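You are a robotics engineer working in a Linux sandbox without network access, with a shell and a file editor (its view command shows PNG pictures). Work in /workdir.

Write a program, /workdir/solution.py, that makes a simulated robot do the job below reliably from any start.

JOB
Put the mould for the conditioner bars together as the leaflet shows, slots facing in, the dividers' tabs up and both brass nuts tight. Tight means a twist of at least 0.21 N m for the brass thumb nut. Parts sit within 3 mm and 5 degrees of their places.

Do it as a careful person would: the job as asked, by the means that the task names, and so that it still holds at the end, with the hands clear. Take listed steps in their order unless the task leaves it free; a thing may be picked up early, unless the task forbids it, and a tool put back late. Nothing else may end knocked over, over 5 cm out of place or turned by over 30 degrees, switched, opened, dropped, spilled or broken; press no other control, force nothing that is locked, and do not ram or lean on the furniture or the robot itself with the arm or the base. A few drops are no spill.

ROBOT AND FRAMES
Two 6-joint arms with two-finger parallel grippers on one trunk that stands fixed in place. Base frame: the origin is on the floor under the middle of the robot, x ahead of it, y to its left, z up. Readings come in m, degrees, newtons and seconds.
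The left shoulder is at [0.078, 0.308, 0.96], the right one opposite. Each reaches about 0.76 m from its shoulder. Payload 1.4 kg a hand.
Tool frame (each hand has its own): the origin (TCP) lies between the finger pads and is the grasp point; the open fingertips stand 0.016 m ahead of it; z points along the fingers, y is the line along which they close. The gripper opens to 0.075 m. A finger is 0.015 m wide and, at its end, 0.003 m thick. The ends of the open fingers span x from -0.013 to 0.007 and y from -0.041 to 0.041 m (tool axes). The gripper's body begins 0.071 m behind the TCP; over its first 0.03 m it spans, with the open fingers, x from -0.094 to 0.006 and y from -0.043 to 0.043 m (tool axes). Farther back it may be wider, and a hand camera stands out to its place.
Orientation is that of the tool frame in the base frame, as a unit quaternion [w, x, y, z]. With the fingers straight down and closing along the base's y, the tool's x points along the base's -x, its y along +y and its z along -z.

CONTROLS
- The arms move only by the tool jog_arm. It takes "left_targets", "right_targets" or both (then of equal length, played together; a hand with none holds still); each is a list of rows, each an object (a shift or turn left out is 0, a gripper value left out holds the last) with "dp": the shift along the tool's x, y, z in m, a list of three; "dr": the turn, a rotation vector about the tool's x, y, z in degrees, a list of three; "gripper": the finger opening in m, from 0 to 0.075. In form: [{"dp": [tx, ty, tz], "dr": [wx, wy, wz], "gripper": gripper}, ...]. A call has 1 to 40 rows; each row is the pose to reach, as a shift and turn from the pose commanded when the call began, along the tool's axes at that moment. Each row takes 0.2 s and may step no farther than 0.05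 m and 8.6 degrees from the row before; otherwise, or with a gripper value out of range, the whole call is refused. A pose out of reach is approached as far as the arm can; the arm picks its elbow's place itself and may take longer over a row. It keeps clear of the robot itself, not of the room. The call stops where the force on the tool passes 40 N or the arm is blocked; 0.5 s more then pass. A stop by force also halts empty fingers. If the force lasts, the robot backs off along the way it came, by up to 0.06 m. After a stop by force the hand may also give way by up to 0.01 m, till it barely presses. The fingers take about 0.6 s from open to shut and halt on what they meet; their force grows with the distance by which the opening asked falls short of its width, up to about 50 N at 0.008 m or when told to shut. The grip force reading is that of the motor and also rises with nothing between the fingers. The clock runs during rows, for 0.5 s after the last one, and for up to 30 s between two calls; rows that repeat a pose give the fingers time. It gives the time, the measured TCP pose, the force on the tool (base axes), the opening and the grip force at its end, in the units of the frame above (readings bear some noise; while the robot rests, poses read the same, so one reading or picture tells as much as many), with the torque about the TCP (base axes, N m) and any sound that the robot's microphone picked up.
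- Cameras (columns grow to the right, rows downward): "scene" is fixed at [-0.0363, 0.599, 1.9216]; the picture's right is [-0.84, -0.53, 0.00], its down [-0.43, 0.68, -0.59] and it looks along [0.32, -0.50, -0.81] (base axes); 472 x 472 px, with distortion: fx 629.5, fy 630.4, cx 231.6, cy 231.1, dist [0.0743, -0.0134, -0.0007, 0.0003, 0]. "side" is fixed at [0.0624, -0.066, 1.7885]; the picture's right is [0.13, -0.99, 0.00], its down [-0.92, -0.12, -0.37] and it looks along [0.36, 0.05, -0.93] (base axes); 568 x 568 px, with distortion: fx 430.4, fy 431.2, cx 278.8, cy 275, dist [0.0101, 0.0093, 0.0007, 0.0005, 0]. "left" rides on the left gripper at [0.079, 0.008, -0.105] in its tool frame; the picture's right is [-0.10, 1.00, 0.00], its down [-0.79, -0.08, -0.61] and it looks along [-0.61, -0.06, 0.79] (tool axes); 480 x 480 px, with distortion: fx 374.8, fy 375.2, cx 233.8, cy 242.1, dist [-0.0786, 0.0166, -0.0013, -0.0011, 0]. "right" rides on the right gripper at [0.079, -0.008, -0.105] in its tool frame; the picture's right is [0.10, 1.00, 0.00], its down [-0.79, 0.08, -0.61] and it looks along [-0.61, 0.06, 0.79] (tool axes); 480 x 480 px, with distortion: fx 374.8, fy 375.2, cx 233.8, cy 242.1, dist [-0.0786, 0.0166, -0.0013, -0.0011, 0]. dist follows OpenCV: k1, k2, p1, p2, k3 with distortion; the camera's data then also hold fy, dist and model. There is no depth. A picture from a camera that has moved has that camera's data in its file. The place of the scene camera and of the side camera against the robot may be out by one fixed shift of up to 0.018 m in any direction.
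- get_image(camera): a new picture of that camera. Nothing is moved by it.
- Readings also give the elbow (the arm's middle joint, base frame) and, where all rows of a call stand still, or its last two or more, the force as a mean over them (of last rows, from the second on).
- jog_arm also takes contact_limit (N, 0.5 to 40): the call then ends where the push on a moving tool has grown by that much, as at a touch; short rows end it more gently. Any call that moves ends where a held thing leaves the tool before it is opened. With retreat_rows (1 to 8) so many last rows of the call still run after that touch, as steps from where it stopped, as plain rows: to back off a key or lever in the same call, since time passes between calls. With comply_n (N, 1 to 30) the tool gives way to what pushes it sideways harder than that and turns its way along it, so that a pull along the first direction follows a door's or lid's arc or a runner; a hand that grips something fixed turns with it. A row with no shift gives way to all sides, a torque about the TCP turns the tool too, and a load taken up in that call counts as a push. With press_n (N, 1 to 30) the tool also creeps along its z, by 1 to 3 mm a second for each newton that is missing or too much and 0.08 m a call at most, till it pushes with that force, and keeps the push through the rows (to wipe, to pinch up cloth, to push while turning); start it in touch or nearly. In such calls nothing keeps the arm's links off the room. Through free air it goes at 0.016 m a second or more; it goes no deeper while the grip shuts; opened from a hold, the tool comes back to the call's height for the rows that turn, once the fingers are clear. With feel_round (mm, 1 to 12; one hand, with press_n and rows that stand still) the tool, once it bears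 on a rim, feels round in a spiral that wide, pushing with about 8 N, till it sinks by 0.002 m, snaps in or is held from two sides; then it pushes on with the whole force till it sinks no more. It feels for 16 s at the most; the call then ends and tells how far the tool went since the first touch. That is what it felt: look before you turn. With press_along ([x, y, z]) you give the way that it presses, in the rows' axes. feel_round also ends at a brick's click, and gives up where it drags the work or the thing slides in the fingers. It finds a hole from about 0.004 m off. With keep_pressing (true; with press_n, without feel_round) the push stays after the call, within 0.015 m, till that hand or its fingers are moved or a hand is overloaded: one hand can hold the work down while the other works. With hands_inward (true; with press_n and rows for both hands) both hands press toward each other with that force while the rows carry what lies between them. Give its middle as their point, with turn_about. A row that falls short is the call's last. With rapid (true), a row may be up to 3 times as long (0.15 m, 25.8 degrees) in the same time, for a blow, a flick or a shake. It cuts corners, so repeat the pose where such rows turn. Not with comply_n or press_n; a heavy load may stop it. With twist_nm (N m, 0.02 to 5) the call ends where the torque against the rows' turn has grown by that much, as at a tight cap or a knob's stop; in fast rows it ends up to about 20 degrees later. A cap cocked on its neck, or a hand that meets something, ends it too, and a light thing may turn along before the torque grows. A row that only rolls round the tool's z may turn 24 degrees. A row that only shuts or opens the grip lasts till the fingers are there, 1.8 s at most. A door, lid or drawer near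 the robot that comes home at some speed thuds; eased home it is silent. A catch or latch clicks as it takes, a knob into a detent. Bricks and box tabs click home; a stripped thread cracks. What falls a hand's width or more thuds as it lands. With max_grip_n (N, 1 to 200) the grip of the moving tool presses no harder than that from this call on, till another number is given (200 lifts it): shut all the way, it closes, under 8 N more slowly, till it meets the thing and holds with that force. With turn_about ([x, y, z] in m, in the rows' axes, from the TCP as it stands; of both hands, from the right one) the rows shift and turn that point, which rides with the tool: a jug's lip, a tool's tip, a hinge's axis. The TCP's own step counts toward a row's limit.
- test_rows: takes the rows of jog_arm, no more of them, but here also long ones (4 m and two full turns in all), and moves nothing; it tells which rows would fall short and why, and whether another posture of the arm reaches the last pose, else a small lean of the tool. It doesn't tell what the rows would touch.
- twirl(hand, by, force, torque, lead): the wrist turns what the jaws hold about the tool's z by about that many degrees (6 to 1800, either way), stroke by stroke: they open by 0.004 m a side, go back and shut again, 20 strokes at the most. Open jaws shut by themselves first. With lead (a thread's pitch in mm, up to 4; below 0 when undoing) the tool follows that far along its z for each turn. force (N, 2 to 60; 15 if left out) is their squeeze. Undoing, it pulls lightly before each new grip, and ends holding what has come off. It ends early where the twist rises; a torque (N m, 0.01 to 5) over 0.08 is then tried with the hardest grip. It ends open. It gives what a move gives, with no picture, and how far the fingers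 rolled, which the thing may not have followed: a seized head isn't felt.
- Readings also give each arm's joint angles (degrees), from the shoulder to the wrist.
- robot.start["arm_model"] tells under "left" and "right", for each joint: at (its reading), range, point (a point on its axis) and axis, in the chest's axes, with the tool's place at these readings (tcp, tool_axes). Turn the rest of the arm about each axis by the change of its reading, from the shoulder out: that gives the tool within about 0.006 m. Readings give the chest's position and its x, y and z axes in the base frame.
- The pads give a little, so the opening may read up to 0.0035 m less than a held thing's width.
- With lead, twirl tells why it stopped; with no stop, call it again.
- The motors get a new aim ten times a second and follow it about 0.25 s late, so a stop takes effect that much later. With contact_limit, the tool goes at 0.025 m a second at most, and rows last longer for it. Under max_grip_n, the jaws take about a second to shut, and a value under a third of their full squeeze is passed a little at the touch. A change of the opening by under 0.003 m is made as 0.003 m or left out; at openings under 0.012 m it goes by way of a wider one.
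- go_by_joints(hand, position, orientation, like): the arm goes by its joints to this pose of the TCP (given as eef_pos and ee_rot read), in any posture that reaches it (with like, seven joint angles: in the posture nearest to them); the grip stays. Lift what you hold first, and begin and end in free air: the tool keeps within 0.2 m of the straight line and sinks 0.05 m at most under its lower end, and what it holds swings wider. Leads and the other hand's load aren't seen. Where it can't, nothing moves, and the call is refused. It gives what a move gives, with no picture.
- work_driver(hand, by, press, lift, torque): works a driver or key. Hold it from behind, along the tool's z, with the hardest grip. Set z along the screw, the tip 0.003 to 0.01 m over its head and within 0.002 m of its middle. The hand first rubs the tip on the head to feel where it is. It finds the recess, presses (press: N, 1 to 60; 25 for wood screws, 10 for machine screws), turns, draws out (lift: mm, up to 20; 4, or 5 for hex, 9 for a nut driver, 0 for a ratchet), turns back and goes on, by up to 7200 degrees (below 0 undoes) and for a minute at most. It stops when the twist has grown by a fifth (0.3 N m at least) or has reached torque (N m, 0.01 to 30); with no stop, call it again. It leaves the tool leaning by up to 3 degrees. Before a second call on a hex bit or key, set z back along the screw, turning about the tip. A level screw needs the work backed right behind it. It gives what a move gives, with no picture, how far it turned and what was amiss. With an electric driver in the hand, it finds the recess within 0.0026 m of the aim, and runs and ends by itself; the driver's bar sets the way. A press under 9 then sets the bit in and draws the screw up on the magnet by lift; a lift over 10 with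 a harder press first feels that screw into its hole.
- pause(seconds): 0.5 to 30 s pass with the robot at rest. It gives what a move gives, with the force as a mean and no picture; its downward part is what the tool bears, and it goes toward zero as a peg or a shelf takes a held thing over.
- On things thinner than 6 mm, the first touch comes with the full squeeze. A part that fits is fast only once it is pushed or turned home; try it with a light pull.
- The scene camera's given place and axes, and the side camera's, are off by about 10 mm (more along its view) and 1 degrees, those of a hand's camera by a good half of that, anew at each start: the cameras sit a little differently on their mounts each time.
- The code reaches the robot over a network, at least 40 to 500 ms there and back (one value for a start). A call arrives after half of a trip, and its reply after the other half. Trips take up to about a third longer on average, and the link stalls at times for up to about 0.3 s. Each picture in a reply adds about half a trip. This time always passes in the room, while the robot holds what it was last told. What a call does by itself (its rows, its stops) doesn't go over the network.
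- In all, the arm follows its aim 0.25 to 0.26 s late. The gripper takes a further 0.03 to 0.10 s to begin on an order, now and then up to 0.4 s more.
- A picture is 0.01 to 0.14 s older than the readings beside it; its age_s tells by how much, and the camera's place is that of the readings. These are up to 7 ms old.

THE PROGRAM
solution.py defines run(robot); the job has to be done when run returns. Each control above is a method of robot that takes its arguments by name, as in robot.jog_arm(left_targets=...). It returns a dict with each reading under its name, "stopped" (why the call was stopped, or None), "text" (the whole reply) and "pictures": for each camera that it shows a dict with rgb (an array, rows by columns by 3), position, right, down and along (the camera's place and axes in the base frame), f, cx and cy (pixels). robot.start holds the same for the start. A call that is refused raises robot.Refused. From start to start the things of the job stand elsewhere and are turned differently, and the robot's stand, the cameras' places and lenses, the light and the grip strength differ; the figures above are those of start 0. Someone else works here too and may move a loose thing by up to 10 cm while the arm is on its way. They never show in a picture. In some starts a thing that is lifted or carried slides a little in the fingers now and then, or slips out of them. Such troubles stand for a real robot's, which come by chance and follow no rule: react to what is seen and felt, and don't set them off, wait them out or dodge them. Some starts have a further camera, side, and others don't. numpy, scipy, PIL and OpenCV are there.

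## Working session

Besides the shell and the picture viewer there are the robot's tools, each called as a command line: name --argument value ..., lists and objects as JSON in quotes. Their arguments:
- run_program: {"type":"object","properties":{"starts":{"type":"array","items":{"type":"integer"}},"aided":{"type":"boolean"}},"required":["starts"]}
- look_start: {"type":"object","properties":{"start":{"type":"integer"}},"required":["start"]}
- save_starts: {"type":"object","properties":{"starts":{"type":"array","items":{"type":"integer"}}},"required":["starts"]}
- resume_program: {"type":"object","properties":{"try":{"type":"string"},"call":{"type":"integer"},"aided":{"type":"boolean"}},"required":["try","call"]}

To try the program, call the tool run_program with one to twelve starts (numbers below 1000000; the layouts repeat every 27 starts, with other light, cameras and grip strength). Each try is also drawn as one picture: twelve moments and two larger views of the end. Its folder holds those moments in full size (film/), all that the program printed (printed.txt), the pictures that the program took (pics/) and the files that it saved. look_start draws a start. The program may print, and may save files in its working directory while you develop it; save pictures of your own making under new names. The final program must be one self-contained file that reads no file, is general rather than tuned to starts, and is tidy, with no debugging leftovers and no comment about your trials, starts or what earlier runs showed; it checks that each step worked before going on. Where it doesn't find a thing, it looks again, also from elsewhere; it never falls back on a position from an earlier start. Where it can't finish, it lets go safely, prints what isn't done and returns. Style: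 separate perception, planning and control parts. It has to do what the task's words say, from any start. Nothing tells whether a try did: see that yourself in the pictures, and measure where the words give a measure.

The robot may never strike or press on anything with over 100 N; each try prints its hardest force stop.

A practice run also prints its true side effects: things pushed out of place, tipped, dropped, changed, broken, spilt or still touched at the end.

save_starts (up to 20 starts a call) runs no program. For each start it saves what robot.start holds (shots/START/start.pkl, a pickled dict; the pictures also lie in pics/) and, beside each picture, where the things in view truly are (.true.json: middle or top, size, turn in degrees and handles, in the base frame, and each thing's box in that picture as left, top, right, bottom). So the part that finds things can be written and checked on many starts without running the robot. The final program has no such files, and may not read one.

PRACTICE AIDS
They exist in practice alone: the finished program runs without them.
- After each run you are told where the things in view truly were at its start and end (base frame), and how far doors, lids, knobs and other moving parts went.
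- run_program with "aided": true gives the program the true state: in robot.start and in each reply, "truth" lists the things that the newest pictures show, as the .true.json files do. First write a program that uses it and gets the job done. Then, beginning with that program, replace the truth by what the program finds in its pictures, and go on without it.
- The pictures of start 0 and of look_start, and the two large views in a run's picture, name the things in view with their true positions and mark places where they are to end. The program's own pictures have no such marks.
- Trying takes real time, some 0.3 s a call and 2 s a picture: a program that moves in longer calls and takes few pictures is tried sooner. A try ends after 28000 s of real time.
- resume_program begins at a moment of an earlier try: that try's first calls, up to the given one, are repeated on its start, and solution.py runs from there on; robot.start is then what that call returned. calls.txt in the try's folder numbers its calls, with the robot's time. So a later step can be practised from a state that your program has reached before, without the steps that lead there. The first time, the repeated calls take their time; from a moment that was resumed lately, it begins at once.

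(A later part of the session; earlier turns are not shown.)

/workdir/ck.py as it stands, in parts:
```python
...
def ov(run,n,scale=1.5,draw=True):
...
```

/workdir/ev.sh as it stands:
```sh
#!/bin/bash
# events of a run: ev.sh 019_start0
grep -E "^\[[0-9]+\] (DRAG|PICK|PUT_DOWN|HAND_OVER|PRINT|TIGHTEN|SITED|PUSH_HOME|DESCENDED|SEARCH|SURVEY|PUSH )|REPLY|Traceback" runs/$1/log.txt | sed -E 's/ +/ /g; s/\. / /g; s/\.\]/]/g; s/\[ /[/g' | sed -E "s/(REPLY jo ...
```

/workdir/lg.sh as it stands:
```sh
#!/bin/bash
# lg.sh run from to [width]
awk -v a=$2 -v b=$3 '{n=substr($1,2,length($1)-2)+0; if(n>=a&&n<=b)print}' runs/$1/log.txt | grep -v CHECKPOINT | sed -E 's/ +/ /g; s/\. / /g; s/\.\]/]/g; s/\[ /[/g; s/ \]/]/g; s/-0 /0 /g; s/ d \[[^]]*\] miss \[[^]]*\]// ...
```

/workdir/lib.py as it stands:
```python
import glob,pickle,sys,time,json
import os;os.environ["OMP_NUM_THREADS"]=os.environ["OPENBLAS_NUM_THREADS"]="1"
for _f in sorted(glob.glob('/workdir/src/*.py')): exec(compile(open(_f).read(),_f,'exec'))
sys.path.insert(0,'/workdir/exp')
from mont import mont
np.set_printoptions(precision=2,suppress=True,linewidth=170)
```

```bash
cd /workdir && ./lg.sh 028_start49 189 207 190; python3 ck.py 028_start49 193 198 >/dev/null 2>&1; ls runs/028_start49/ov | sed -n 1,200p | tr '\n' ' ' | cut -c400-900
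```

```text
[189] follow l [-0.1 -0.1 -3.8] [0.3 0.3 -0.1] F [2.2, -2.0, -1.6] w 0.0139
[189] COME_CLEAR t=433 right
[189] LEAVE t=433 
[189] PUSH_HOME t=433 side left c[12 0 42] tilt 31 lean 0 open 30 at [459 -93 760] seat [0 36]
[190] follow l [0.5 -0.7 2.3] [-0.2 0.1 -0] F [0.5, -0.3, -1.1] w 0.0139
[191] sight side True n205 e0.65 col0.93 con0.61 s2.5 | n201 e0.65 col0.94 con0.57 s0.8 | n205 e0.64 col0.90 con0.60 s0.3 shift [-0.2 0.2 0.2] [0.4 0.2 0.1] est-true [-4.3 -3.3 1.3] yaw 0.1 
[191] sight base True n215 e0.82 col0.77 con0.41 s0.9 shift [-0.7 -0.6 -0.3] [0 0.1 -0] est-true [-1 -3 0.6] yaw 0.2 tilt 0/0
[192] follow l [0.2 -0.2 0.2] [0 0.1 0.1] F [0.6, -1.3, -0.2] w 0.0139
[193] sight base True n217 e0.86 col0.67 con0.30 s0.4 shift [0.3 -0.1 0.3] [0 0 0.1] est-true [-0.8 -3 0.6] yaw 0.3 tilt 0/0
[193] sight side True n206 e0.66 col0.94 con0.64 s1.6 | n204 e0.65 col0.91 con0.65 s0.6 | n166 e0.65 col0.86 con0.39 s2.0 shift [-0.1 -0.2 0] [0 0.1 0] est-true [-3.4 -2 1.7] yaw 0.2 tilt 1/
[193] settle [0.7 0.4 -0] [0 -0.3 0.1] -> [0.7 0.4 -0] [0 -0.3 0.1] 0.9
[194] sight base True n224 e0.83 col0.70 con0.29 s0.2 shift [0.1 0 0] [0 0 -0] est-true [-0.7 -2.9 0.6] yaw 0.3 tilt 0/0
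[194] sight side True n206 e0.67 col0.91 con0.65 s1.1 | n206 e0.65 col0.90 con0.65 s0.4 | n 92 e0.68 col0.91 con0.70 s0.7 shift [-0.1 -0.1 -0] [0 0.1 0] est-true [-3.5 -2 1.7] yaw 0.2 tilt 0
[195] follow l [-0.1 -0.1 -0.2] [-0.1 0.1 -0] F [0.4, -0.3, -1.0] w 0.0139
[195] settle [0.9 0.5 -0] [-0.1 -0.4 0.1] -> [0.3 0 -0] [-0.1 -0.3 -0] 0.5
[195] DESCEND t=441 
[196] follow l [1.1 -1.1 5] [-0.5 -0.3 0.1] F [-3.3, 1.6, -1.7] w 0.0139
[197] follow l [0.1 -1.5 9.7] [-0.4 -0.1 -0.1] F [0.0, -0.6, 3.0] w 0.0139
[198] follow l [-0.2 0.1 10.5] [-0.5 -0.1 -0.1] F [-0.9, 0.7, 4.3] w 0.0139
[199] follow l [0.1 -1.2 11.9] [-0.4 -0.1 -0.1] F [-2.0, 1.6, 2.9] w 0.0139
[200] follow l [0.2 -1.1 11.9] [-0.5 -0.1 -0.1] F [-1.1, 0.2, 3.8] w 0.0139
[201] follow l [0.2 -1.6 9.4] [-0.5 0 -0] F [0.6, -0.2, 2.9] w 0.0139
[202] follow l [0.4 -1.3 9.4] [-0.5 0 -0] F [-1.6, 1.3, 2.1] w 0.0139
[203] follow l [-0.1 -0.1 9.4] [-0.6 0 -0.1] F [-1.8, 0.9, 4.4] w 0.0139
[204] follow l [0.2 -0.6 9.3] [-0.5 0 -0] F [-1.7, 1.6, 3.0] w 0.0139
[205] follow l [-0.3 -1.1 9.3] [-0.5 0 -0.1] F [-1.1, 1.8, 3.4] w 0.0139
[205] DESCENDED False [-0.2 -1.4 7.2] [-0.5 0 -0.1]
[206] follow l [-1.2 1.2 -4.2] [0.3 0.4 -0] F [2.5, -1.5, -1.4] w 0.0139
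[207] follow l [-0.2 0.1 2.3] [-0.4 -0.1 -0] F [-0.3, 0.1, -2.0] w 0.0139
36.pkl 138.pkl 140.pkl 156.pkl 158.pkl 159.pkl 174.pkl 176.pkl 177.pkl 191.pkl 193.pkl 194.pkl 208.pkl 210.pkl 211.pkl 224.pkl 226.pkl 230.pkl 244.pkl 250.pkl 252.pkl 256.pkl 258.pkl 260.pkl 261.pkl 276.pkl 278.pkl 280.pkl 293.pkl 295.pkl 297.pkl 313.pkl 315.pkl 317.pkl 330.pkl 332.pkl 335.pkl 348.pkl 350.pkl 352.pkl 368.pkl 370.pkl 371.pkl 384.pkl 386.pkl 387.pkl 401.pkl 403.pkl 406.pkl 419.pkl 424.pkl 426.pkl 430.pkl 432.pkl 434.pkl 437.pkl 456.pkl 458.pkl 461.pkl 474.pkl 476.pkl 478.pkl 494.pk
```

```bash
cd /workdir && ./lg.sh 028_start45 230 247 190; cat ck.py
```

```text
[230] follow l [-1.2 1.1 -4.5] [0.3 0.3 0] F [1.3, -0.5, -1.2] w 0.0137
[230] COME_CLEAR t=458 right
[230] LEAVE t=458 
[230] PUSH_HOME t=458 side left c[-12 0 42] tilt 19 lean 0 open 30 at [452 -65 760] seat [0 37]
[231] follow l [-0.4 0.1 -0.3] [0 0 -0] F [-0.1, -0.8, -1.1] w 0.0137
[232] sight side True n186 e0.77 col0.98 con0.86 s0.5 | n115 e0.71 col0.98 con0.86 s0.5 | n179 e0.74 col0.98 con0.81 s0.2 shift [0 -0.1 0.1] [-0.1 0 0] est-true [-3.3 -1.9 2.2] yaw 0.5 tilt 
[232] sight base True n207 e0.89 col0.74 con0.45 s0.5 shift [-0.2 -0.5 0.3] [-0.1 0 -0] est-true [-0.3 -1.7 0.6] yaw 0.6 tilt 0/0
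[233] follow l [-0.7 0.5 -1.4] [0 0.1 0.1] F [0.6, -0.4, -1.1] w 0.0137
[234] sight base True n222 e0.89 col0.74 con0.41 s0.9 shift [-0.2 0.8 0.3] [0 0 0.1] est-true [-0.3 -1 0.6] yaw 0.7 tilt 0/0
[234] sight side True n187 e0.76 col0.98 con0.86 s0.3 | n185 e0.77 col0.97 con0.85 s0.2 shift [0 0 0] [0 0 0] est-true [-2.4 -0.8 1.4] yaw 0.6 tilt 1/4
[234] settle [0.2 0.5 0] [0.2 0.2 0.1] -> [0.2 0.5 0] [0.2 0.2 0.1] 0.7
[235] sight base True n225 e0.87 col0.76 con0.40 s0.5 shift [0 0.1 0.1] [0 0 0] est-true [-0.2 -0.9 0.6] yaw 0.7 tilt 0/0
[235] sight side True n187 e0.75 col0.98 con0.86 s0.2 | n185 e0.76 col0.99 con0.85 s0.1 shift [0 0 0] [0 0 0] est-true [-2.3 -0.8 1.3] yaw 0.6 tilt 1/4
[235] settle [0.2 0.6 0] [0.2 0.2 0.1] -> [0.2 0.6 0] [0.2 0.2 0.1] 0.7
[235] DESCEND t=462 
[236] follow l [1.1 -0.9 5.8] [-0.4 -0.4 0.1] F [-1.2, 0.8, -1.0] w 0.0137
[237] follow l [0 -0.6 10.7] [-0.3 -0.2 -0] F [-1.1, 2.3, 2.6] w 0.0137
[238] follow l [-1 0.2 10.1] [-0.2 -0.2 -0.1] F [-4.6, 2.7, 2.3] w 0.0137
[239] follow l [-0.6 0.6 10.2] [-0.2 -0.1 -0] F [-4.3, 4.1, 0.2] w 0.0137
[240] follow l [-0.8 0.5 10.3] [-0.1 -0.1 -0] F [-3.7, 2.4, 0.7] w 0.0137
[241] follow l [-0.1 -0.3 10] [-0.3 -0.2 0] F [-1.8, 1.6, 1.0] w 0.0137
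[242] follow l [-0.1 -0.4 10.2] [-0.2 -0.2 0] F [-0.5, -0.1, 1.5] w 0.0137
[243] follow l [-0.6 1 10.3] [-0.3 -0.1 -0] F [-2.7, 1.7, -0.7] w 0.0137
[244] follow l [0 0.3 10.2] [-0.3 -0.1 0] F [-1.6, 3.3, 3.3] w 0.0137
[245] follow l [-0.2 -0.1 10.2] [-0.2 -0.2 -0] F [-3.6, 3.3, 1.2] w 0.0137
[245] DESCENDED False [-0.1 -0.2 8.2] [-0.2 -0.2 -0]
[246] follow l [0 1 -1.5] [0 0.1 0.1] F [0.1, -1.0, -1.6] w 0.0137
[247] follow l [-0.2 0.4 2.5] [0 -0.1 0] F [2.2, -1.8, 0.1] w 0.0137
from lib import *
exec(open('/workdir/exp/harness.py').read())
class R: 
    n=0;truth=None
_ROBOT[0]=R();_LOG[0]=sys.stdout
SH={s.name:s for s in (BASE,SIDE,WALL,DIVIDER,BAR,NUT,HOLDER,PALM)}
def ov(run,n,scale=1.5,draw=True):
    shot,placed=_U(open(f'/workdir/runs/{run}/ov/{n:03d}.pkl','rb')).load()
    pic=Picture(shot,'left',None,None,0,None,np.median(np.vstack([white_samples(shot['rgb']),[(.04,-.1)]]),0));placed=[(FINGERS[i] if s=='finger' else SH[s],f) for s,i,f in placed]
    im=(255*(pic.rgb[...,::-1]/255)**.75).astype('u1');im=cv2.resize(im,None,fx=scale,fy=scale,interpolation=cv2.INTER_CUBIC)
    for i,(s,f) in enumerate(placed):
        if length(f[:3,3])>.45 or not draw: continue
        for u in trace(pic,s,f,placed[:i]+placed[i+1:],most=400).pixels: cv2.circle(im,tuple(np.rint(((u+.5)*scale-.5)*16).astype(int)),11,(0,255,0),-1,cv2.LINE_AA,4)
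    cv2.putText(im,str(n),(5,20),0,.7,(0,255,255),2)
    return im,pic,placed
def ovs(run,ns,cols=3,scale=1.,file='/workdir/v/a.png',draw=True):
    ims=[ov(run,n,scale,draw)[0] for n in ns];ims+=[0*ims[0]]*(-len(ims)%cols)
    cv2.imwrite(file,np.vstack([np.hstack(ims[i:i+cols]) for i in range(0,len(ims),cols)]))
if __name__=='__main__':
    ns=list(map(int,sys.argv[2:]));ovs(sys.argv[1],ns,min(len(ns),2 if len(ns) in(2,4) else 3),{1:2,2:1.4,4:1.2}.get(len(ns),1))
```

```bash
cd /workdir && grep -a -E "sight side" runs/028_start49/log.txt | sed -E 's/ +/ /g' | awk '{n=split($0,a,"est-true"); print $1,a[2]}' | sed -n 1,200p | awk 'NR%3==1' | head -40 | tr '\n' ';'; echo; grep -a -E "sight side" runs/028_start45/log.txt | sed -E 's/ +/ /g' | awk '{n=split($0,a,"est-true"); print $1,a[2]}' | awk 'NR%2==1' | head -30| tr '\n' ';'; python3 - <<'E'
from ck import *
ims=[ov('028_start45',235,1.45)[0],ov('028_start49',194,1.45)[0]];cv2.imwrite('v/a.png',np.hstack(ims))
E
./ev.sh 028_start49 130 | sed -n 46,62p;  ./ev.sh 028_start45 130 | sed -n 37,46p
```

```text
[122]  [-0.5 2.2 1.5] yaw -0.2 tilt 0/0;[136]  [-4.6 -2.8 2.1] yaw -0.2 tilt 0/5;[156]  [-3.9 -2.4 1.9] yaw 0.7 tilt 1/5;[174]  [-4.5 -2.7 1. ] yaw -0.1 tilt 1/5;[191]  [-4.3 -3.3 1.3] yaw 0.1 tilt 0/5;[208]  [-3.9 -3.5 2.9] yaw 0.1 tilt 0/5;[224]  [-3.6 -3.9 2.7] yaw 0.3 tilt 0/5;[244]  [ 2.4 -3.2 0.8] yaw -0.1 tilt 3/6;[256]  [-0.4 0.7 0.7] yaw -0.1 tilt 0/0;[261]  [-3.4 -2.4 1.7] yaw -0.1 tilt 4/1;[280]  [-3.3 -2.8 1.2] yaw 0.1 tilt 1/5;[297]  [-2.8 -3.2 1.4] yaw -0.1 tilt 1/5;[317]  [-2.9 -2.2 2. ] yaw 0.1 tilt 1/5;[335]  [-2.1 -2.3 1.4] yaw 0.2 tilt 1/5;[352]  [-2.7 -2.4 1.6] yaw 0.1 tilt 0/5;[371]  [-3.6 -3.3 1.4] yaw -0.2 tilt 1/5;[387]  [-3.6 -2.1 1.6] yaw -0.2 tilt 1/5;[406]  [-3. -2.3 2.4] yaw -0.0 tilt 1/5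;[426]  [-1.1 -1.9 0.8] yaw 0.3 tilt 1/0;[434]  [-0.4 -1.3 2.1] yaw 0.1 tilt 1/1;[458]  [-3.4 -3.3 2. ] yaw 0.2 tilt 2/5;[476]  [-3.1 -3.2 1.6] yaw 0.0 tilt 2/5;[496]  [-3.4 -3. 1.3] yaw -0.3 tilt 1/5;[514]  [-3.1 -2.4 1.4] yaw -0.2 tilt 1/5;[533]  [-3.4 -2.4 1.9] yaw -0.2 tilt 0/4;[552]  [-3.8 -3.5 1.9] yaw -0.0 tilt 1/5;[571]  [ 0.6 -1. 1.2] yaw -0.3 tilt 0/0;[585]  [ 0.3 -1.8 0.8] yaw 0.1 tilt 0/0;[596]  [1. 1. 1.1] yaw -0.0 tilt 2/1;[616]  [-1.4 -2. 2.5] yaw -0.0 tilt 21/20;[644]  [-1.5 -0.3 2.3] yaw -0.0 tilt 0/0;[646]  [-1. -3.3 1.3] yaw -0.3 tilt 1/0;[657]  [-1.4 -1.4 -0. ] yaw -0.5 tilt 0/0;[669]  [-1.1 -3. -0.4] yaw -0.1 tilt 0/0;[674]  [-0.9 -2.8 0.2] yaw -0.2 tilt 0/0;[682]  [-1.2 -2.8 -0.2] yaw -0.1 tilt 0/0;[693]  [-1.3 -1.2 0.3] yaw -0.6 tilt 0/0;[696]  [-1.6 -2. -0. ] yaw -0.2 tilt 0/0;[713]  [-0.7 -1. 0.3] yaw 0.1 tilt 0/0;[715]  [-0.1 -2.9 0.1] yaw -0.0 tilt 0/0;
[105]  [-1.5 3.4 1.8] yaw 0.5 tilt 0/0;[117]  [-2.4 0.3 2.2] yaw 0.2 tilt 1/2;[124]  [-2.5 -0.7 2.3] yaw 0.7 tilt 2/2;[139]  [-3. -0.6 2. ] yaw 0.7 tilt 1/4;[156]  [-2.9 -1.2 1.6] yaw 0.4 tilt 3/2;[160]  [-3.1 -1.7 1.4] yaw 0.4 tilt 1/4;[178]  [-3.1 -1.4 0.9] yaw 0.3 tilt 1/4;[197]  [-2.6 -1.5 0.9] yaw 0.5 tilt 0/4;[201]  [-3.1 -0.6 2. ] yaw 0.7 tilt 1/4;[217]  [-2.2 -1.1 0.9] yaw 0.6 tilt 1/4;[232]  [-3.3 -1.9 2.2] yaw 0.5 tilt 0/4;[235]  [-2.3 -0.8 1.3] yaw 0.6 tilt 1/4;[250]  [-2. -0.7 1.7] yaw 0.6 tilt 1/4;[264]  [-3.7 -1.9 1.4] yaw 0.4 tilt 0/4;[268]  [-2.8 -0.6 1.4] yaw 0.5 tilt 1/4;[287]  [15.3 -1.9 3.7] yaw -0.3 tilt 1/4;[294]  [19.1 -2.1 1.2] yaw 0.8 tilt 1/0;[301]  [ 7.5 -26.8 2.7] yaw -0.5 tilt 1/3;[306]  [ 4.1 -24.4 1.8] yaw 0.4 tilt 1/5;[322]  [ 3.2 -26.4 1.2] yaw 0.6 tilt 5/1;[327]  [ 2.4 -26.5 0.9] yaw 0.4 tilt 0/6;[342]  [ 2.3 -28. 0.4] yaw 0.6 tilt 1/8;[362]  [ 1.9 -26.3 -1.4] yaw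 0.9 tilt 6/9;[370]  [29.6 -1.6 -7.5] yaw 0.3 tilt 0/6;[385]  [-3.9 1.1 0.8] yaw 0.2 tilt 5/6;[389]  [-1.9 1.2 1.6] yaw 0.8 tilt 1/1;[401]  [-2.4 -0.6 0.8] yaw 0.7 tilt 1/0;[410]  [-1.3 2.6 1.3] yaw 0.7 tilt 37/36;[412]  [-0.2 -2.3 -0.1] yaw 1.0 tilt 0/0;[414]  [-0.1 0.8 1.9] yaw 0.7 tilt 1/1;[490] DESCENDED False [1.6 -1.1 7.8] [-0.5 -0.4 0.1]
[491] PRINT Trying again: the side won't go into its place.
[492] PUSH_HOME t=984 side left c[-12 0 42] tilt 29 lean 0 open 30 at [459 -95 760] seat [0 36]
[509] DESCENDED False [0.1 -0.4 7.9] [-0.3 -0.2 0 ]
[528] DESCENDED False [0.2 -0.1 7.8] [-0.2 -0.1 0.1]
[546] DESCENDED False [-0.3 0.5 8.4] [-0.1 0 0.1]
[547] PRINT Trying again: the side won't go into its place.
[548] PUSH_HOME t=1077 side left c[-12 0 42] tilt 29 lean 0 open 30 at [459 -96 760] seat [0 36]
[566] DESCENDED True [-1.4 1.8 0.9] [0.3 0.4 0.1]
[569] PICK t=1110 side left c[-12 0 42] tilt 42 lean -41 open 60 at [734 285 749]
[578] PUT_DOWN t=1138 left c[-12 0 42] tilt 6 lean 0 open 38 at [562 262 748]
[585] PICK t=1169 side left c[-12 0 42] tilt 20 lean 0 open 38 at [557 264 748]
[594] PUT_DOWN t=1195 left c[-12 0 42] tilt 20 lean 0 open 38 at [558 140 748]
[601] PICK t=1220 side right c[-12 0 42] tilt 44 lean -20 open 47 at [554 138 748]
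[616] PUSH_HOME t=1251 side right c[-12 0 42] tilt 40 lean 0 open 30 at [533 -94 760] seat [0 -36]
[617] REPLY jog_arm stopped in row 6 (right hand): the held thing left the tool; the commanded pose is now the measured one
[618] PRINT Trying again: the side slipped out of the fingers.
[362] PRINT Trying again: the side has slid in the fingers.
[363] PUT_DOWN t=704 left c[-12 0 42] tilt 41 lean 0 open 38 at [528 340 748]
[370] PRINT Trying again: the side didn't stay where it was put.
[370] SEARCH t=733 side
[378] PICK t=752 side left c[-12 0 42] tilt 27 lean 0 open 38 at [499 344 757]
[385] PUSH_HOME t=772 side left c[-12 0 42] tilt 30 lean 0 open 30 at [450 -65 760] seat [-0 36]
[398] DESCENDED True [-0.2 1.2 1 ] [0.1 0.1 0 ]
[401] PICK t=800 side left c[12 0 42] tilt 44 lean -35 open 56 at [669 371 750]
[410] PUSH_HOME t=817 side left c[12 0 42] tilt 28 lean 0 open 30 at [520 -41 760] seat [0 -36]
[421] DESCENDED True [0.8 -0.2 1.3] [-0.1 -0.1 0.1]
```

View /workdir/v/a.png

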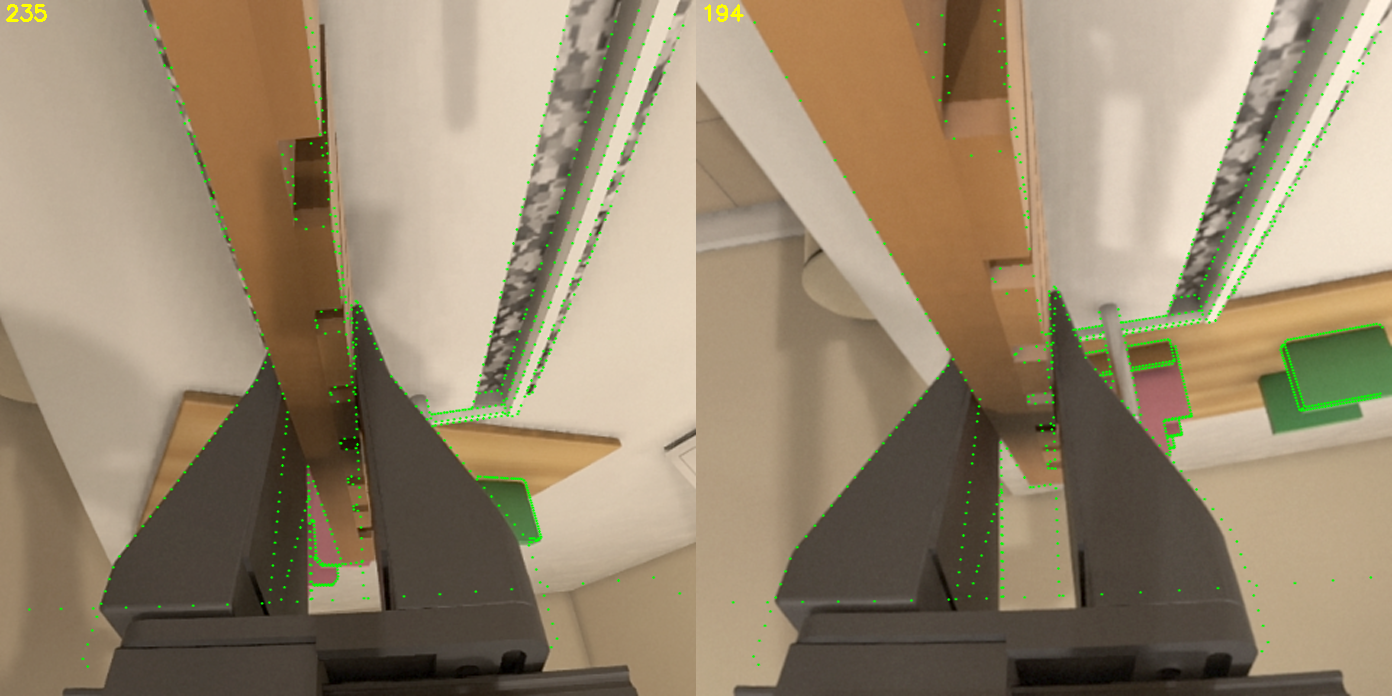

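```bash
cd /workdir; wc -l src/*.py; cat src/j_skills.py
```

```text
   115 src/a_geometry.py
   282 src/b_shapes.py
   412 src/c_picture.py
   316 src/d_estimate.py
   304 src/e_detect.py
   181 src/f_paths.py
    43 src/f_seats.py
   330 src/g_grasps.py
    74 src/g_push.py
   159 src/g_site.py
   255 src/h_arm.py
   232 src/i_cell.py
   457 src/j_skills.py
   189 src/k_job.py
  3349 total
# ======================================================================================
# Control: what the hands do with the parts
# ======================================================================================

GRIP_FORCE, HARDEST = 25, 200
HOVER = 7 * MM
TIGHT = 0.30        # N m, with a margin over the 0.21 asked for

# What a part may miss as it enters: shifts (mm) and turns (degrees) along its own axes.
FITS = {SIDE: ((1.2, 0.9, 50), (2, 0.8, 0.4)), WALL: ((1.0, 0.7, 50), (2, 2, 1)),
        DIVIDER: ((1.0, 0.7, 50), (2, 2, 1)), BAR: ((0.6, 0.6, 50), (2, 2, 1.5)),
        NUT: ((0.6, 0.6, 50), (1.5, 1.5, 90))}


def tolerance(frame, shift, turn):
    """Weights for a twist in the room, from what may be missed along a frame's axes."""
    return np.diag(np.diag(spread(shift, turn)) ** -0.5) @ both(frame).T


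def in_fingers(frame, grasp):
    """A part's pose in the tool frame once the fingers have centred it and turned it square."""
    contact = carry(frame, grasp.contact[None])[0]
    closing = frame[:3, :3] @ grasp.tool[:3, 1]
    axis = np.cross(closing, Y)
    swing = rot(unit(axis) * np.arctan2(length(axis), closing[1]))
    return pose(contact * (1, 0, 1), swing) @ shifted(frame, -contact)


class Handling:
    """Taking parts, putting them down, handing them over and dragging the base."""

    def __init__(self, cell):
        self.cell, self.estimate = cell, cell.estimate

    def approach(self, arm, hold, distance=APPROACH):
        self.cell.travel(arm, arm.kinematics.solve(backed_off(hold.tool, distance)), grip=hold.opening)

    def grip(self, arm, body, hold, doubt, force=GRIP_FORCE):
        """Brings a hand that has approached a part to it by sight, and shuts it.

        Gives the part's pose in the tool frame.
        """
        planned = self.estimate.where(body)

        def aim():
            frame = self.estimate.where(body) @ inverse(planned) @ hold.frame
            return replace(hold, frame=squared_up(body.shape, frame, hold.frame[:3, 1]))

        play = (hold.opening - snug(hold.grasp, hold.lean)) / 2 / MM
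        for distance in (APPROACH, 0.018)[:1 if play > 6 else 2]:
            if distance < APPROACH:
                arm.glide(backed_off(aim().tool, distance))
            if not self.cell.sight(arm.picture(), body, doubt):
                raise Lost(body)
            if not close_to(hold.tool, aim().tool, 10, 12):
                raise Trouble(f"the {body.shape.name} has moved")
            arm.settle_at(backed_off(aim().tool, distance),
                          tolerance(hold.tool, (3, min(2, play / 4), 8), (3, 4, 3)), tries=3)
        try:
            return self.close_in(arm, body, aim(), force)
        except Trouble:
            arm.back_off(grip=hold.opening)
            raise

    def close_in(self, arm, body, hold, force):
        """Puts the fingers round a part and shuts them; round a flat one they rest on its support."""
        fingertips = carry(hold.tool, hand_points(arm.state.eye, hold.opening, coarse=True))
        flat = (body.parent is None and fingertips[:, 2].min()
                < carry(self.estimate.where(body), body.shape.corners)[:, 2].min() + 3 * MM)
        if flat:
            arm.glide(shifted(hold.tool, -2 * MM * Z), 0.008, free=False, force=-2 * Z, ease=False)
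        else:
            arm.glide(hold.tool, free=False)
            arm.settle_at(hold.tool, tolerance(hold.tool, (2, 1.5, 2), (3, 4, 2)), tries=3)
        frame = in_fingers(inverse(arm.tool) @ hold.frame, hold.grasp)
        if hold.lean:
            arm.glide(tipping(hold.frame, hold.grasp, hold.lean), 0.008, free=False, wait=0, ease=False)
            arm.set_grip(0.0, max_grip_n=HARDEST)
            tipped = arm.tool @ frame
            gap = carry(tipped, body.shape.corners)[:, 2].min() - hold.frame[2, 3]
            frame = frame @ pose(-gap / tipped[2, 2] * Z)
        arm.set_grip(0.0, max_grip_n=force)
        if not max(hold.grasp.width - 4 * MM, 1.2 * MM) < arm.state.opening < hold.grasp.width + 0.8 * MM:
            raise Lost(body, "wasn't gripped squarely")
        return frame

    def take_over(self, arm, body, hold, frame):
        """Notes that a hand now carries a part."""
        slip = 6 if hold.lean else 1.5
        self.estimate.assume(body, arm.hand, frame,
                             about_fingers(frame, spread((slip, 0.7, slip), (1.5, 2, 1.5))))
        arm.load, arm.grasp = body, hold.grasp

    def check_hand(self, arm, picture=None):
        """Finds how a part lies in the fingers."""
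        if not self.cell.sight_load(picture or arm.picture(), arm.load):
            raise Trouble(f"the {arm.load.shape.name} can't be made out in the fingers")

    def pick(self, body, hold):
        """Takes a part and lifts it clear of what it stood in."""
        arm = self.cell.use(hold.hand)
        height = 0.01 + ENTRY[body.shape] if body.parent is self.cell.base else 0
        self.approach(arm, hold)
        frame = self.grip(arm, body, hold, NUDGE)
        if body.in_holder:
            self.estimate.add_body(HOLDER, self.estimate.where(body), spread(1, 1))
            body.in_holder = False
        self.take_over(arm, body, hold, frame)
        arm.lift(max(height, 0.03))
        self.check_hand(arm)

    def bring(self, arm, hold, height):
        """Carries a part to a height over its place, and checks that it hasn't slid on the way."""
        planned = arm.load.frame
        self.cell.travel(self.cell.use(arm.hand), arm.kinematics.solve(shifted(hold.tool, height * Z)))
        picture = arm.picture()
        self.check_hand(arm, picture)
        if not close_to(planned, squared_up(arm.load.shape, arm.load.frame, planned[:3, 1]), 5, 7):
            raise Trouble(f"the {arm.load.shape.name} has slid in the fingers")
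        return picture

    def release(self, arm, opening, parent=None):
        body, arm.load = arm.load, None
        arm.relax()
        self.estimate.reparent(body, parent)
        arm.back_off(grip=opening)

    def put_down(self, arm, hold, by_sight=True):
        """Sets a part down on the table or a board."""
        body = arm.load
        if by_sight:
            self.bring(arm, hold, 0.02)
        else:
            self.cell.travel(self.cell.use(arm.hand), arm.kinematics.solve(shifted(hold.tool, 0.03 * Z)))
        frame = squared_up(body.shape, hold.frame, (arm.tool @ body.frame)[:3, 1])
        tool = frame @ inverse(body.frame)
        arm.settle_at(shifted(tool, 0.012 * Z), tolerance(pose(), (4, 4, 6), (2, 2, 5)), tries=2)
        arm.glide(shifted(tool, -2 * MM * Z), 0.006, free=False, force=-1.5 * Z)
        self.release(arm, hold.opening)
        self.estimate.assume(body, None, shifted(frame, (self.estimate.where(body) - frame)[:3, 3] * (1, 1, 0)),
                             spread((2, 2, 0.7), (1, 1, 3)))
        if not self.cell.sight(arm.picture(), body, NUDGE):
            raise Lost(body, "didn't stay where it was put")

    def hand_over(self, giver, give, take):
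        """Passes a part to the other hand in the air."""
        body, taker = giver.load, self.cell.arms[take.hand]
        self.bring(giver, give, 0)
        giver.settle_at(give.frame @ inverse(body.frame), tolerance(pose(), 5, 2))
        take = replace(take, frame=self.estimate.where(body))
        self.approach(taker, take, STANDOFF)
        try:
            taker.glide(backed_off(take.tool), 0.02)
            frame = self.grip(taker, body, take, SLIDE / 4)
        except Trouble as trouble:
            taker.back_off(STANDOFF - APPROACH)
            raise Trouble(str(trouble)) from trouble
        giver.load = None
        self.take_over(taker, body, take, frame)
        giver.back_off(STANDOFF, grip=give.opening)
        self.cell.park(giver)
        self.check_hand(taker)

    def push(self, body, hold, tools):
        """Pushes a part along the table with the fingertips, till the way ends or it sticks."""
        arm, planned = self.cell.use(hold.hand), self.estimate.where(body)
        self.approach(arm, hold)
        if not self.cell.sight(arm.picture(), body, NUDGE):
            raise Lost(body)
        if not close_to(planned, squared_up(body.shape, self.estimate.where(body), planned[:3, 1]), 10, 12):
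            raise Trouble(f"the {body.shape.name} has moved")
        tools = shifted(tools, (self.estimate.where(body) - planned)[:3, 3])
        ahead = hold.frame[:3, 0]
        arm.glide(tools[0], free=False)
        arm.settle_at(tools[0], tolerance(hold.frame, (3, 3, 1.2), 3), tries=3)
        for step in range(1, len(tools), 3):
            way = tools[step:step + 3]
            arm.follow(arm.kinematics.solve(way), 0.006, free=False, force=1.5 * ahead, ease=False)
            if (way[-1] - arm.tool)[:3, 3] @ ahead > 12 * MM:
                break
        self.estimate.assume(body, None, shifted(planned, (arm.tool - tools[0])[:3, 3]), NUDGE)
        arm.glide(shifted(arm.tool, 4 * MM * Z - 8 * MM * ahead), free=False)
        arm.back_off()
        frame = self.estimate.where(body)
        for nut in self.cell.loose(NUT):
            way = self.cell.centre(nut) + np.outer(np.linspace(0, length((frame - planned)[:3, 3])), ahead)
            if body.shape.depth(carry(inverse(frame), way)).min() < 0.025:
                self.cell.lose(nut)
        self.cell.lose(body)

    def drag(self, hold, stud, shift):
        """Drags the base by a stud, pulling harder till the hand has come far enough."""
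        base, arm = self.cell.base, self.cell.use(hold.hand)
        self.approach(arm, hold)
        self.grip(arm, base, hold, CREEP, HARDEST)
        start, place = arm.tool, place_of(self.estimate.where(base))
        shift = np.r_[shift, 0]
        force = 5 * unit(shift)
        self.cell.lose(base)
        for _ in range(4):
            arm.glide(shifted(start, shift), 0.01, free=False, force=force, ease=False)
            moved = (arm.tool - start)[:3, 3] * (1, 1, 0)
            if (shift - moved) @ unit(shift) < 8 * MM:
                break
            force = force + unit(shift) + 120 * (shift - moved)
            force *= min(1, 20 / length(force))
        arm.relax()
        arm.back_off(grip=hold.opening)
        for _ in range(10):
            place = pulled(place, stud, moved[:2] / 10)
        lever = lever_matrix(np.r_[-stud_offsets(place, stud), 0])
        self.estimate.assume(base, None, on_table(place),
                             lever @ spread((5, 5, 0.3), (0.05, 0.05, 8)) @ lever.T)


class Insertion:
    """Lowers a held part into a seat, which is given in the base's frame."""

    def __init__(self, handling, arm, hold):
        self.handling, self.cell, self.estimate = handling, handling.cell, handling.estimate
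        self.arm, self.body, self.hold = arm, arm.load, hold
        self.seat = inverse(self.estimate.where(self.cell.base)) @ hold.frame
        self.entry = ENTRY[self.body.shape]
        along = hold.frame[:3, 0]
        inward = along * np.sign(along @ (arm.kinematics.origin - hold.frame[:3, 3]))
        self.aside = 1.5 * MM * inward * (self.body.shape is SIDE)

    def place(self, height):
        """The part's pose in the room at a height over its seat."""
        seat = true_seat(self.body.shape, self.seat, self.cell.seated(SIDE))
        return shifted(self.estimate.where(self.cell.base) @ seat, height * Z)

    def tool_at(self, height):
        return self.place(height) @ inverse(self.body.frame)

    def miss(self):
        """The twist from the seat to the part."""
        return twist_between(self.place(0), self.estimate.where(self.body))

    def on_arc(self, joints, height):
        """These joint angles with the shoulder turned till the part is at a height over its seat.

        That one joint moves it down without the jerks of the others.
        """
        joints = joints.copy()
        for _ in range(3):
            tool, axes, points = self.arm.kinematics.chain(joints)
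            foot = (tool @ self.body.frame)[:3, 3]
            rate = np.cross(axes[SHOULDER], foot - points[SHOULDER])[2]
            joints[SHOULDER] += (self.place(height)[2, 3] - foot[2]) / rate
        return joints

    def landing(self):
        """The joints with which the part would enter from here, and by what it would miss."""
        joints = self.on_arc(self.arm.joints, self.entry)
        part = self.arm.kinematics.tool(joints) @ self.body.frame
        return joints, twist_between(part, shifted(self.place(self.entry), self.aside)), part[:3, 3]

    def look(self, picture):
        if not self.cell.sight_mould(picture):
            raise Lost(self.cell.base)

    def line_up(self):
        """Hovers so that the part will drop into what guides it."""
        arm = self.arm
        joints = arm.kinematics.solve(shifted(self.tool_at(self.entry), self.aside))
        if arm.kinematics.room(joints) < -1 * DEG:
            raise Trouble("a place is out of reach")
        arm.follow(self.on_arc(joints, self.entry + HOVER)[None])
        for _ in range(2):
            picture = arm.picture()
            self.look(picture)
            self.cell.sight_load(picture, self.body)
            arm.settle(self.landing, tolerance(self.place(0), *FITS[self.body.shape]))

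    def press(self, height, force, aside=0 * Z):
        """Pushes the part toward a height over its seat; gives how far above that it stays."""
        self.arm.glide(shifted(self.tool_at(height - 2 * MM), aside), free=False, force=force)
        return self.miss()[2] - height

    def sink(self, height, slack, pushes, wiggle):
        """Goes down to a height, with harder pushes, and sideways ones, while it stays above it."""
        sideways = [(0, 3, -2), (0, -3, -2), (3, 0, -2), (-3, 0, -2), (0, 0, -pushes[-1])]
        for force in [(0, 0, -push) for push in pushes] + sideways * wiggle:
            if self.press(height, self.place(0)[:3, :3] @ force) < slack:
                break
        return self.miss()[2] < height + max(slack, 3 * MM)

    def slide_in(self):
        """Lowers a side with its near end on the base's rail, and slides it till that end drops."""
        outward = -unit(self.aside)
        if self.press(0, -1.5 * Z, self.aside) > 1.2 * MM:
            for push in (2.5, 4.5, 6.5, -4.5, -6.5, 6.5):
                if self.press(0, push * outward - 1.5 * Z, np.sign(push) * MM * outward) < 2.5 * MM:
                    break
        return self.sink(0, 1.2 * MM, [3.5, 6], False)

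    def descend(self, floor, wiggle):
        """Tells whether the part goes down to a height over its seat."""
        inside = max(self.entry - 7 * MM, floor - 3 * MM)
        self.arm.follow(self.on_arc(self.arm.joints, inside)[None], pace=0.005, free=False)
        if self.body.shape is SIDE:
            return self.slide_in()
        if self.miss()[2] > inside + 4 * MM and not self.sink(inside, 4 * MM, [1.5], wiggle):
            return False
        return self.sink(floor, 1.2 * MM, [1.5, 3.5, 6], wiggle)

    def push_home(self, floor=0.0, check=lambda: True):
        """Lines the part up and lowers it; while that fails it draws it out and tries again."""
        for attempt in range(3):
            self.look(self.handling.bring(self.arm, self.hold, self.entry + 0.022))
            self.line_up()
            if self.descend(floor, wiggle=attempt > 0) and check():
                return
            self.arm.glide(shifted(self.arm.tool, (self.entry + 0.02 - self.miss()[2]) * Z), free=False)
        raise Trouble(f"the {self.body.shape.name} won't go into its place")

    def let_go(self, floor=0.0):
        """Opens the hand and looks whether the part sits in its seat; if not, it counts as loose."""
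        cell, estimate, body = self.cell, self.estimate, self.body

        def in_place():
            frame = squared_up(body.shape, body.frame, seat[:3, 1])
            return length(carry(frame - seat, body.shape.corners)).max() < 4.5 * MM

        self.handling.release(self.arm, self.hold.opening, cell.base)
        seat = inverse(estimate.where(cell.base)) @ self.place(floor)
        estimate.assume(body, cell.base, seat, spread((0.8, 0.8, 2.5), (1, 1, 0.7)))
        for picture in itertools.chain([self.arm.picture()], cell.look_round(cell.centre(body), 2)):
            cell.sight_mould(picture)
            if cell.sight(picture, body, spread((0.5, 0.5, 1.5), 0.7)) and in_place():
                break
        else:
            if in_place():
                raise Lost(body, "isn't to be seen in its place")
            raise Trouble(f"the {body.shape.name} doesn't sit in its place")
        body.seat = self.seat
        if body.shape is SIDE:
            seat = pose(np.r_[body.frame[:2, 3], seat[2, 3]], turns(2, heading(body.frame)))
        estimate.assume(body, cell.base, seat, spread((0.7, 0.4, 0.1), (0.7, 0.05, 0.2)))

    def seat_part(self):
        self.push_home()
        self.let_go()

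    def start_nut(self):
        """Sets a nut on its stud and turns it till it holds against a light pull."""
        arm, nut = self.arm, self.body

        def takes_thread():
            axis = self.estimate.where(nut)
            tools = axis @ pose(rotation=turns(2, -STROKE_STEP * np.arange(count))) @ inverse(nut.frame)
            arm.follow(arm.kinematics.solve(tools), 0.025, free=False, force=-2.5 * Z)
            before = arm.tool
            arm.glide(shifted(before, 6 * MM * Z), free=False, force=1.5 * Z, ease=False)
            return arm.tool[2, 3] - before[2, 3] < 4 * MM

        tools = stroke(arm.kinematics, self.place(THREAD_START), inverse(nut.frame), 0.025)[2:-1]
        count = len(tools)
        if count < 5:
            raise Trouble("the nut can't be turned from here")
        self.hold = replace(self.hold, frame=shifted(tools[0] @ nut.frame, -THREAD_START * Z))
        self.seat = inverse(self.estimate.where(self.cell.base)) @ self.hold.frame
        self.push_home(THREAD_START, takes_thread)
        self.let_go(THREAD_START)


class Screwing:
    """Runs a nut down its stud, stroke by stroke, till the wrist meets the torque."""

    OPENING = 0.046

    def __init__(self, cell, nut):
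        self.cell, self.estimate, self.nut = cell, cell.estimate, nut
        hand, self.tool = max(itertools.product(HANDS, ON_NUT),
                              key=lambda way: min(len(self.sweep(*way)) * STROKE_STEP, 210 * DEG))
        self.arm = cell.use(hand)

    @property
    def height(self):
        return self.nut.frame[2, 3] - self.nut.seat[2, 3]

    def sweep(self, hand, tool):
        axis = shifted(self.estimate.where(self.cell.base) @ self.nut.seat, max(self.height, 0) * Z)
        return stroke(self.cell.arms[hand].kinematics, axis, tool)

    def stroke(self):
        tools = self.sweep(self.arm.hand, self.tool)
        if len(tools) < 5:
            raise Trouble("a stud is out of reach")
        return tools

    def look(self):
        """Checks where the mould is, and how far down the nut has come."""
        picture = self.arm.picture()
        mould = self.cell.sight_mould(picture)
        nut = self.cell.sight(picture, self.nut, spread((0.1, 0.1, 1), 0.1))
        if not (mould or nut):
            raise Lost(self.cell.base)
        return nut

    def swing_back(self):
        """Opens the fingers and takes them to the start of a stroke; gives that stroke."""
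        arm, tools = self.arm, self.stroke()
        path = arm.kinematics.solve(tools)
        arm.follow(path[abs(path - arm.joints)[:, ROLL].argmin()::-1], 0.04, wait=1, grip=self.OPENING)
        if arm.settle_at(tools[0], tolerance(tools[0], (2, 2, 2.5), (3, 3, 20)), tries=5) > 2:
            raise Trouble("the fingers don't get round the nut")
        return path

    def turn(self, path):
        """Shuts the fingers and makes a stroke, in shorter steps as the nut nears and meets its bar.

        Gives the highest twist; the stroke ends once that is enough, or the fingers slip.
        """
        arm, done, twists = self.arm, 1, []
        while done < len(path) and max(twists, default=0) < TIGHT and len(self.resisted(twists)) < 8:
            count = 2 if self.resisted(twists) else 10 if self.height < 3 * MM else len(path)
            step = path[done:done + count]
            arm.follow(step, 0.04, free=False, wait=1, force=-1.5 * Z, ease=False,
                       grip=None if twists else 0.0, max_grip_n=HARDEST)
            if arm.state.opening < 0.024:
                raise Lost(self.nut)
            done += count
            sunk = len(step) * STROKE_STEP / (2 * np.pi) * THREAD_PITCH
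            self.nut.frame = shifted(self.nut.frame, -min(sunk, self.height) * Z)
            twists.append(arm.twist())
        return max(twists)

    @staticmethod
    def resisted(twists):
        return [twist for twist in twists if twist > 0.4 * TIGHT]

    def tighten(self):
        """Turns the nut till it has met the torque in two grips, and is seen down on its bar."""
        arm, nut = self.arm, self.nut
        above = arm.kinematics.solve(shifted(self.stroke(), 0.025 * Z))
        entry = arm.kinematics.room(above).clip(max=5 * DEG).argmax()
        self.cell.travel(arm, above[entry], grip=self.OPENING)
        if not self.look():
            raise Lost(nut)
        arm.glide(self.stroke()[:entry + 1][-1], free=False)
        twists, most = [], 2 * 2 * np.pi * THREAD_START / THREAD_PITCH / (len(self.stroke()) * STROKE_STEP)
        while len(twists) < 2 or min(twists[-2:]) < 0.8 * TIGHT:
            if len(twists) > most or len(self.resisted(twists)) > 6:
                arm.back_off(grip=self.OPENING)
                raise Trouble("the nut doesn't come tight")
            path = self.swing_back()
            if len(twists) % 4 == 3:
                self.look()
            twists.append(self.turn(path))
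        arm.relax()
        arm.back_off(grip=self.OPENING)
        self.estimate.loosen(nut, spread((0, 0, 3), 0))
        if not self.look() or self.height > 2.5 * MM:
            raise Trouble("the nut isn't seen down on its bar")
        nut.tight = True
```

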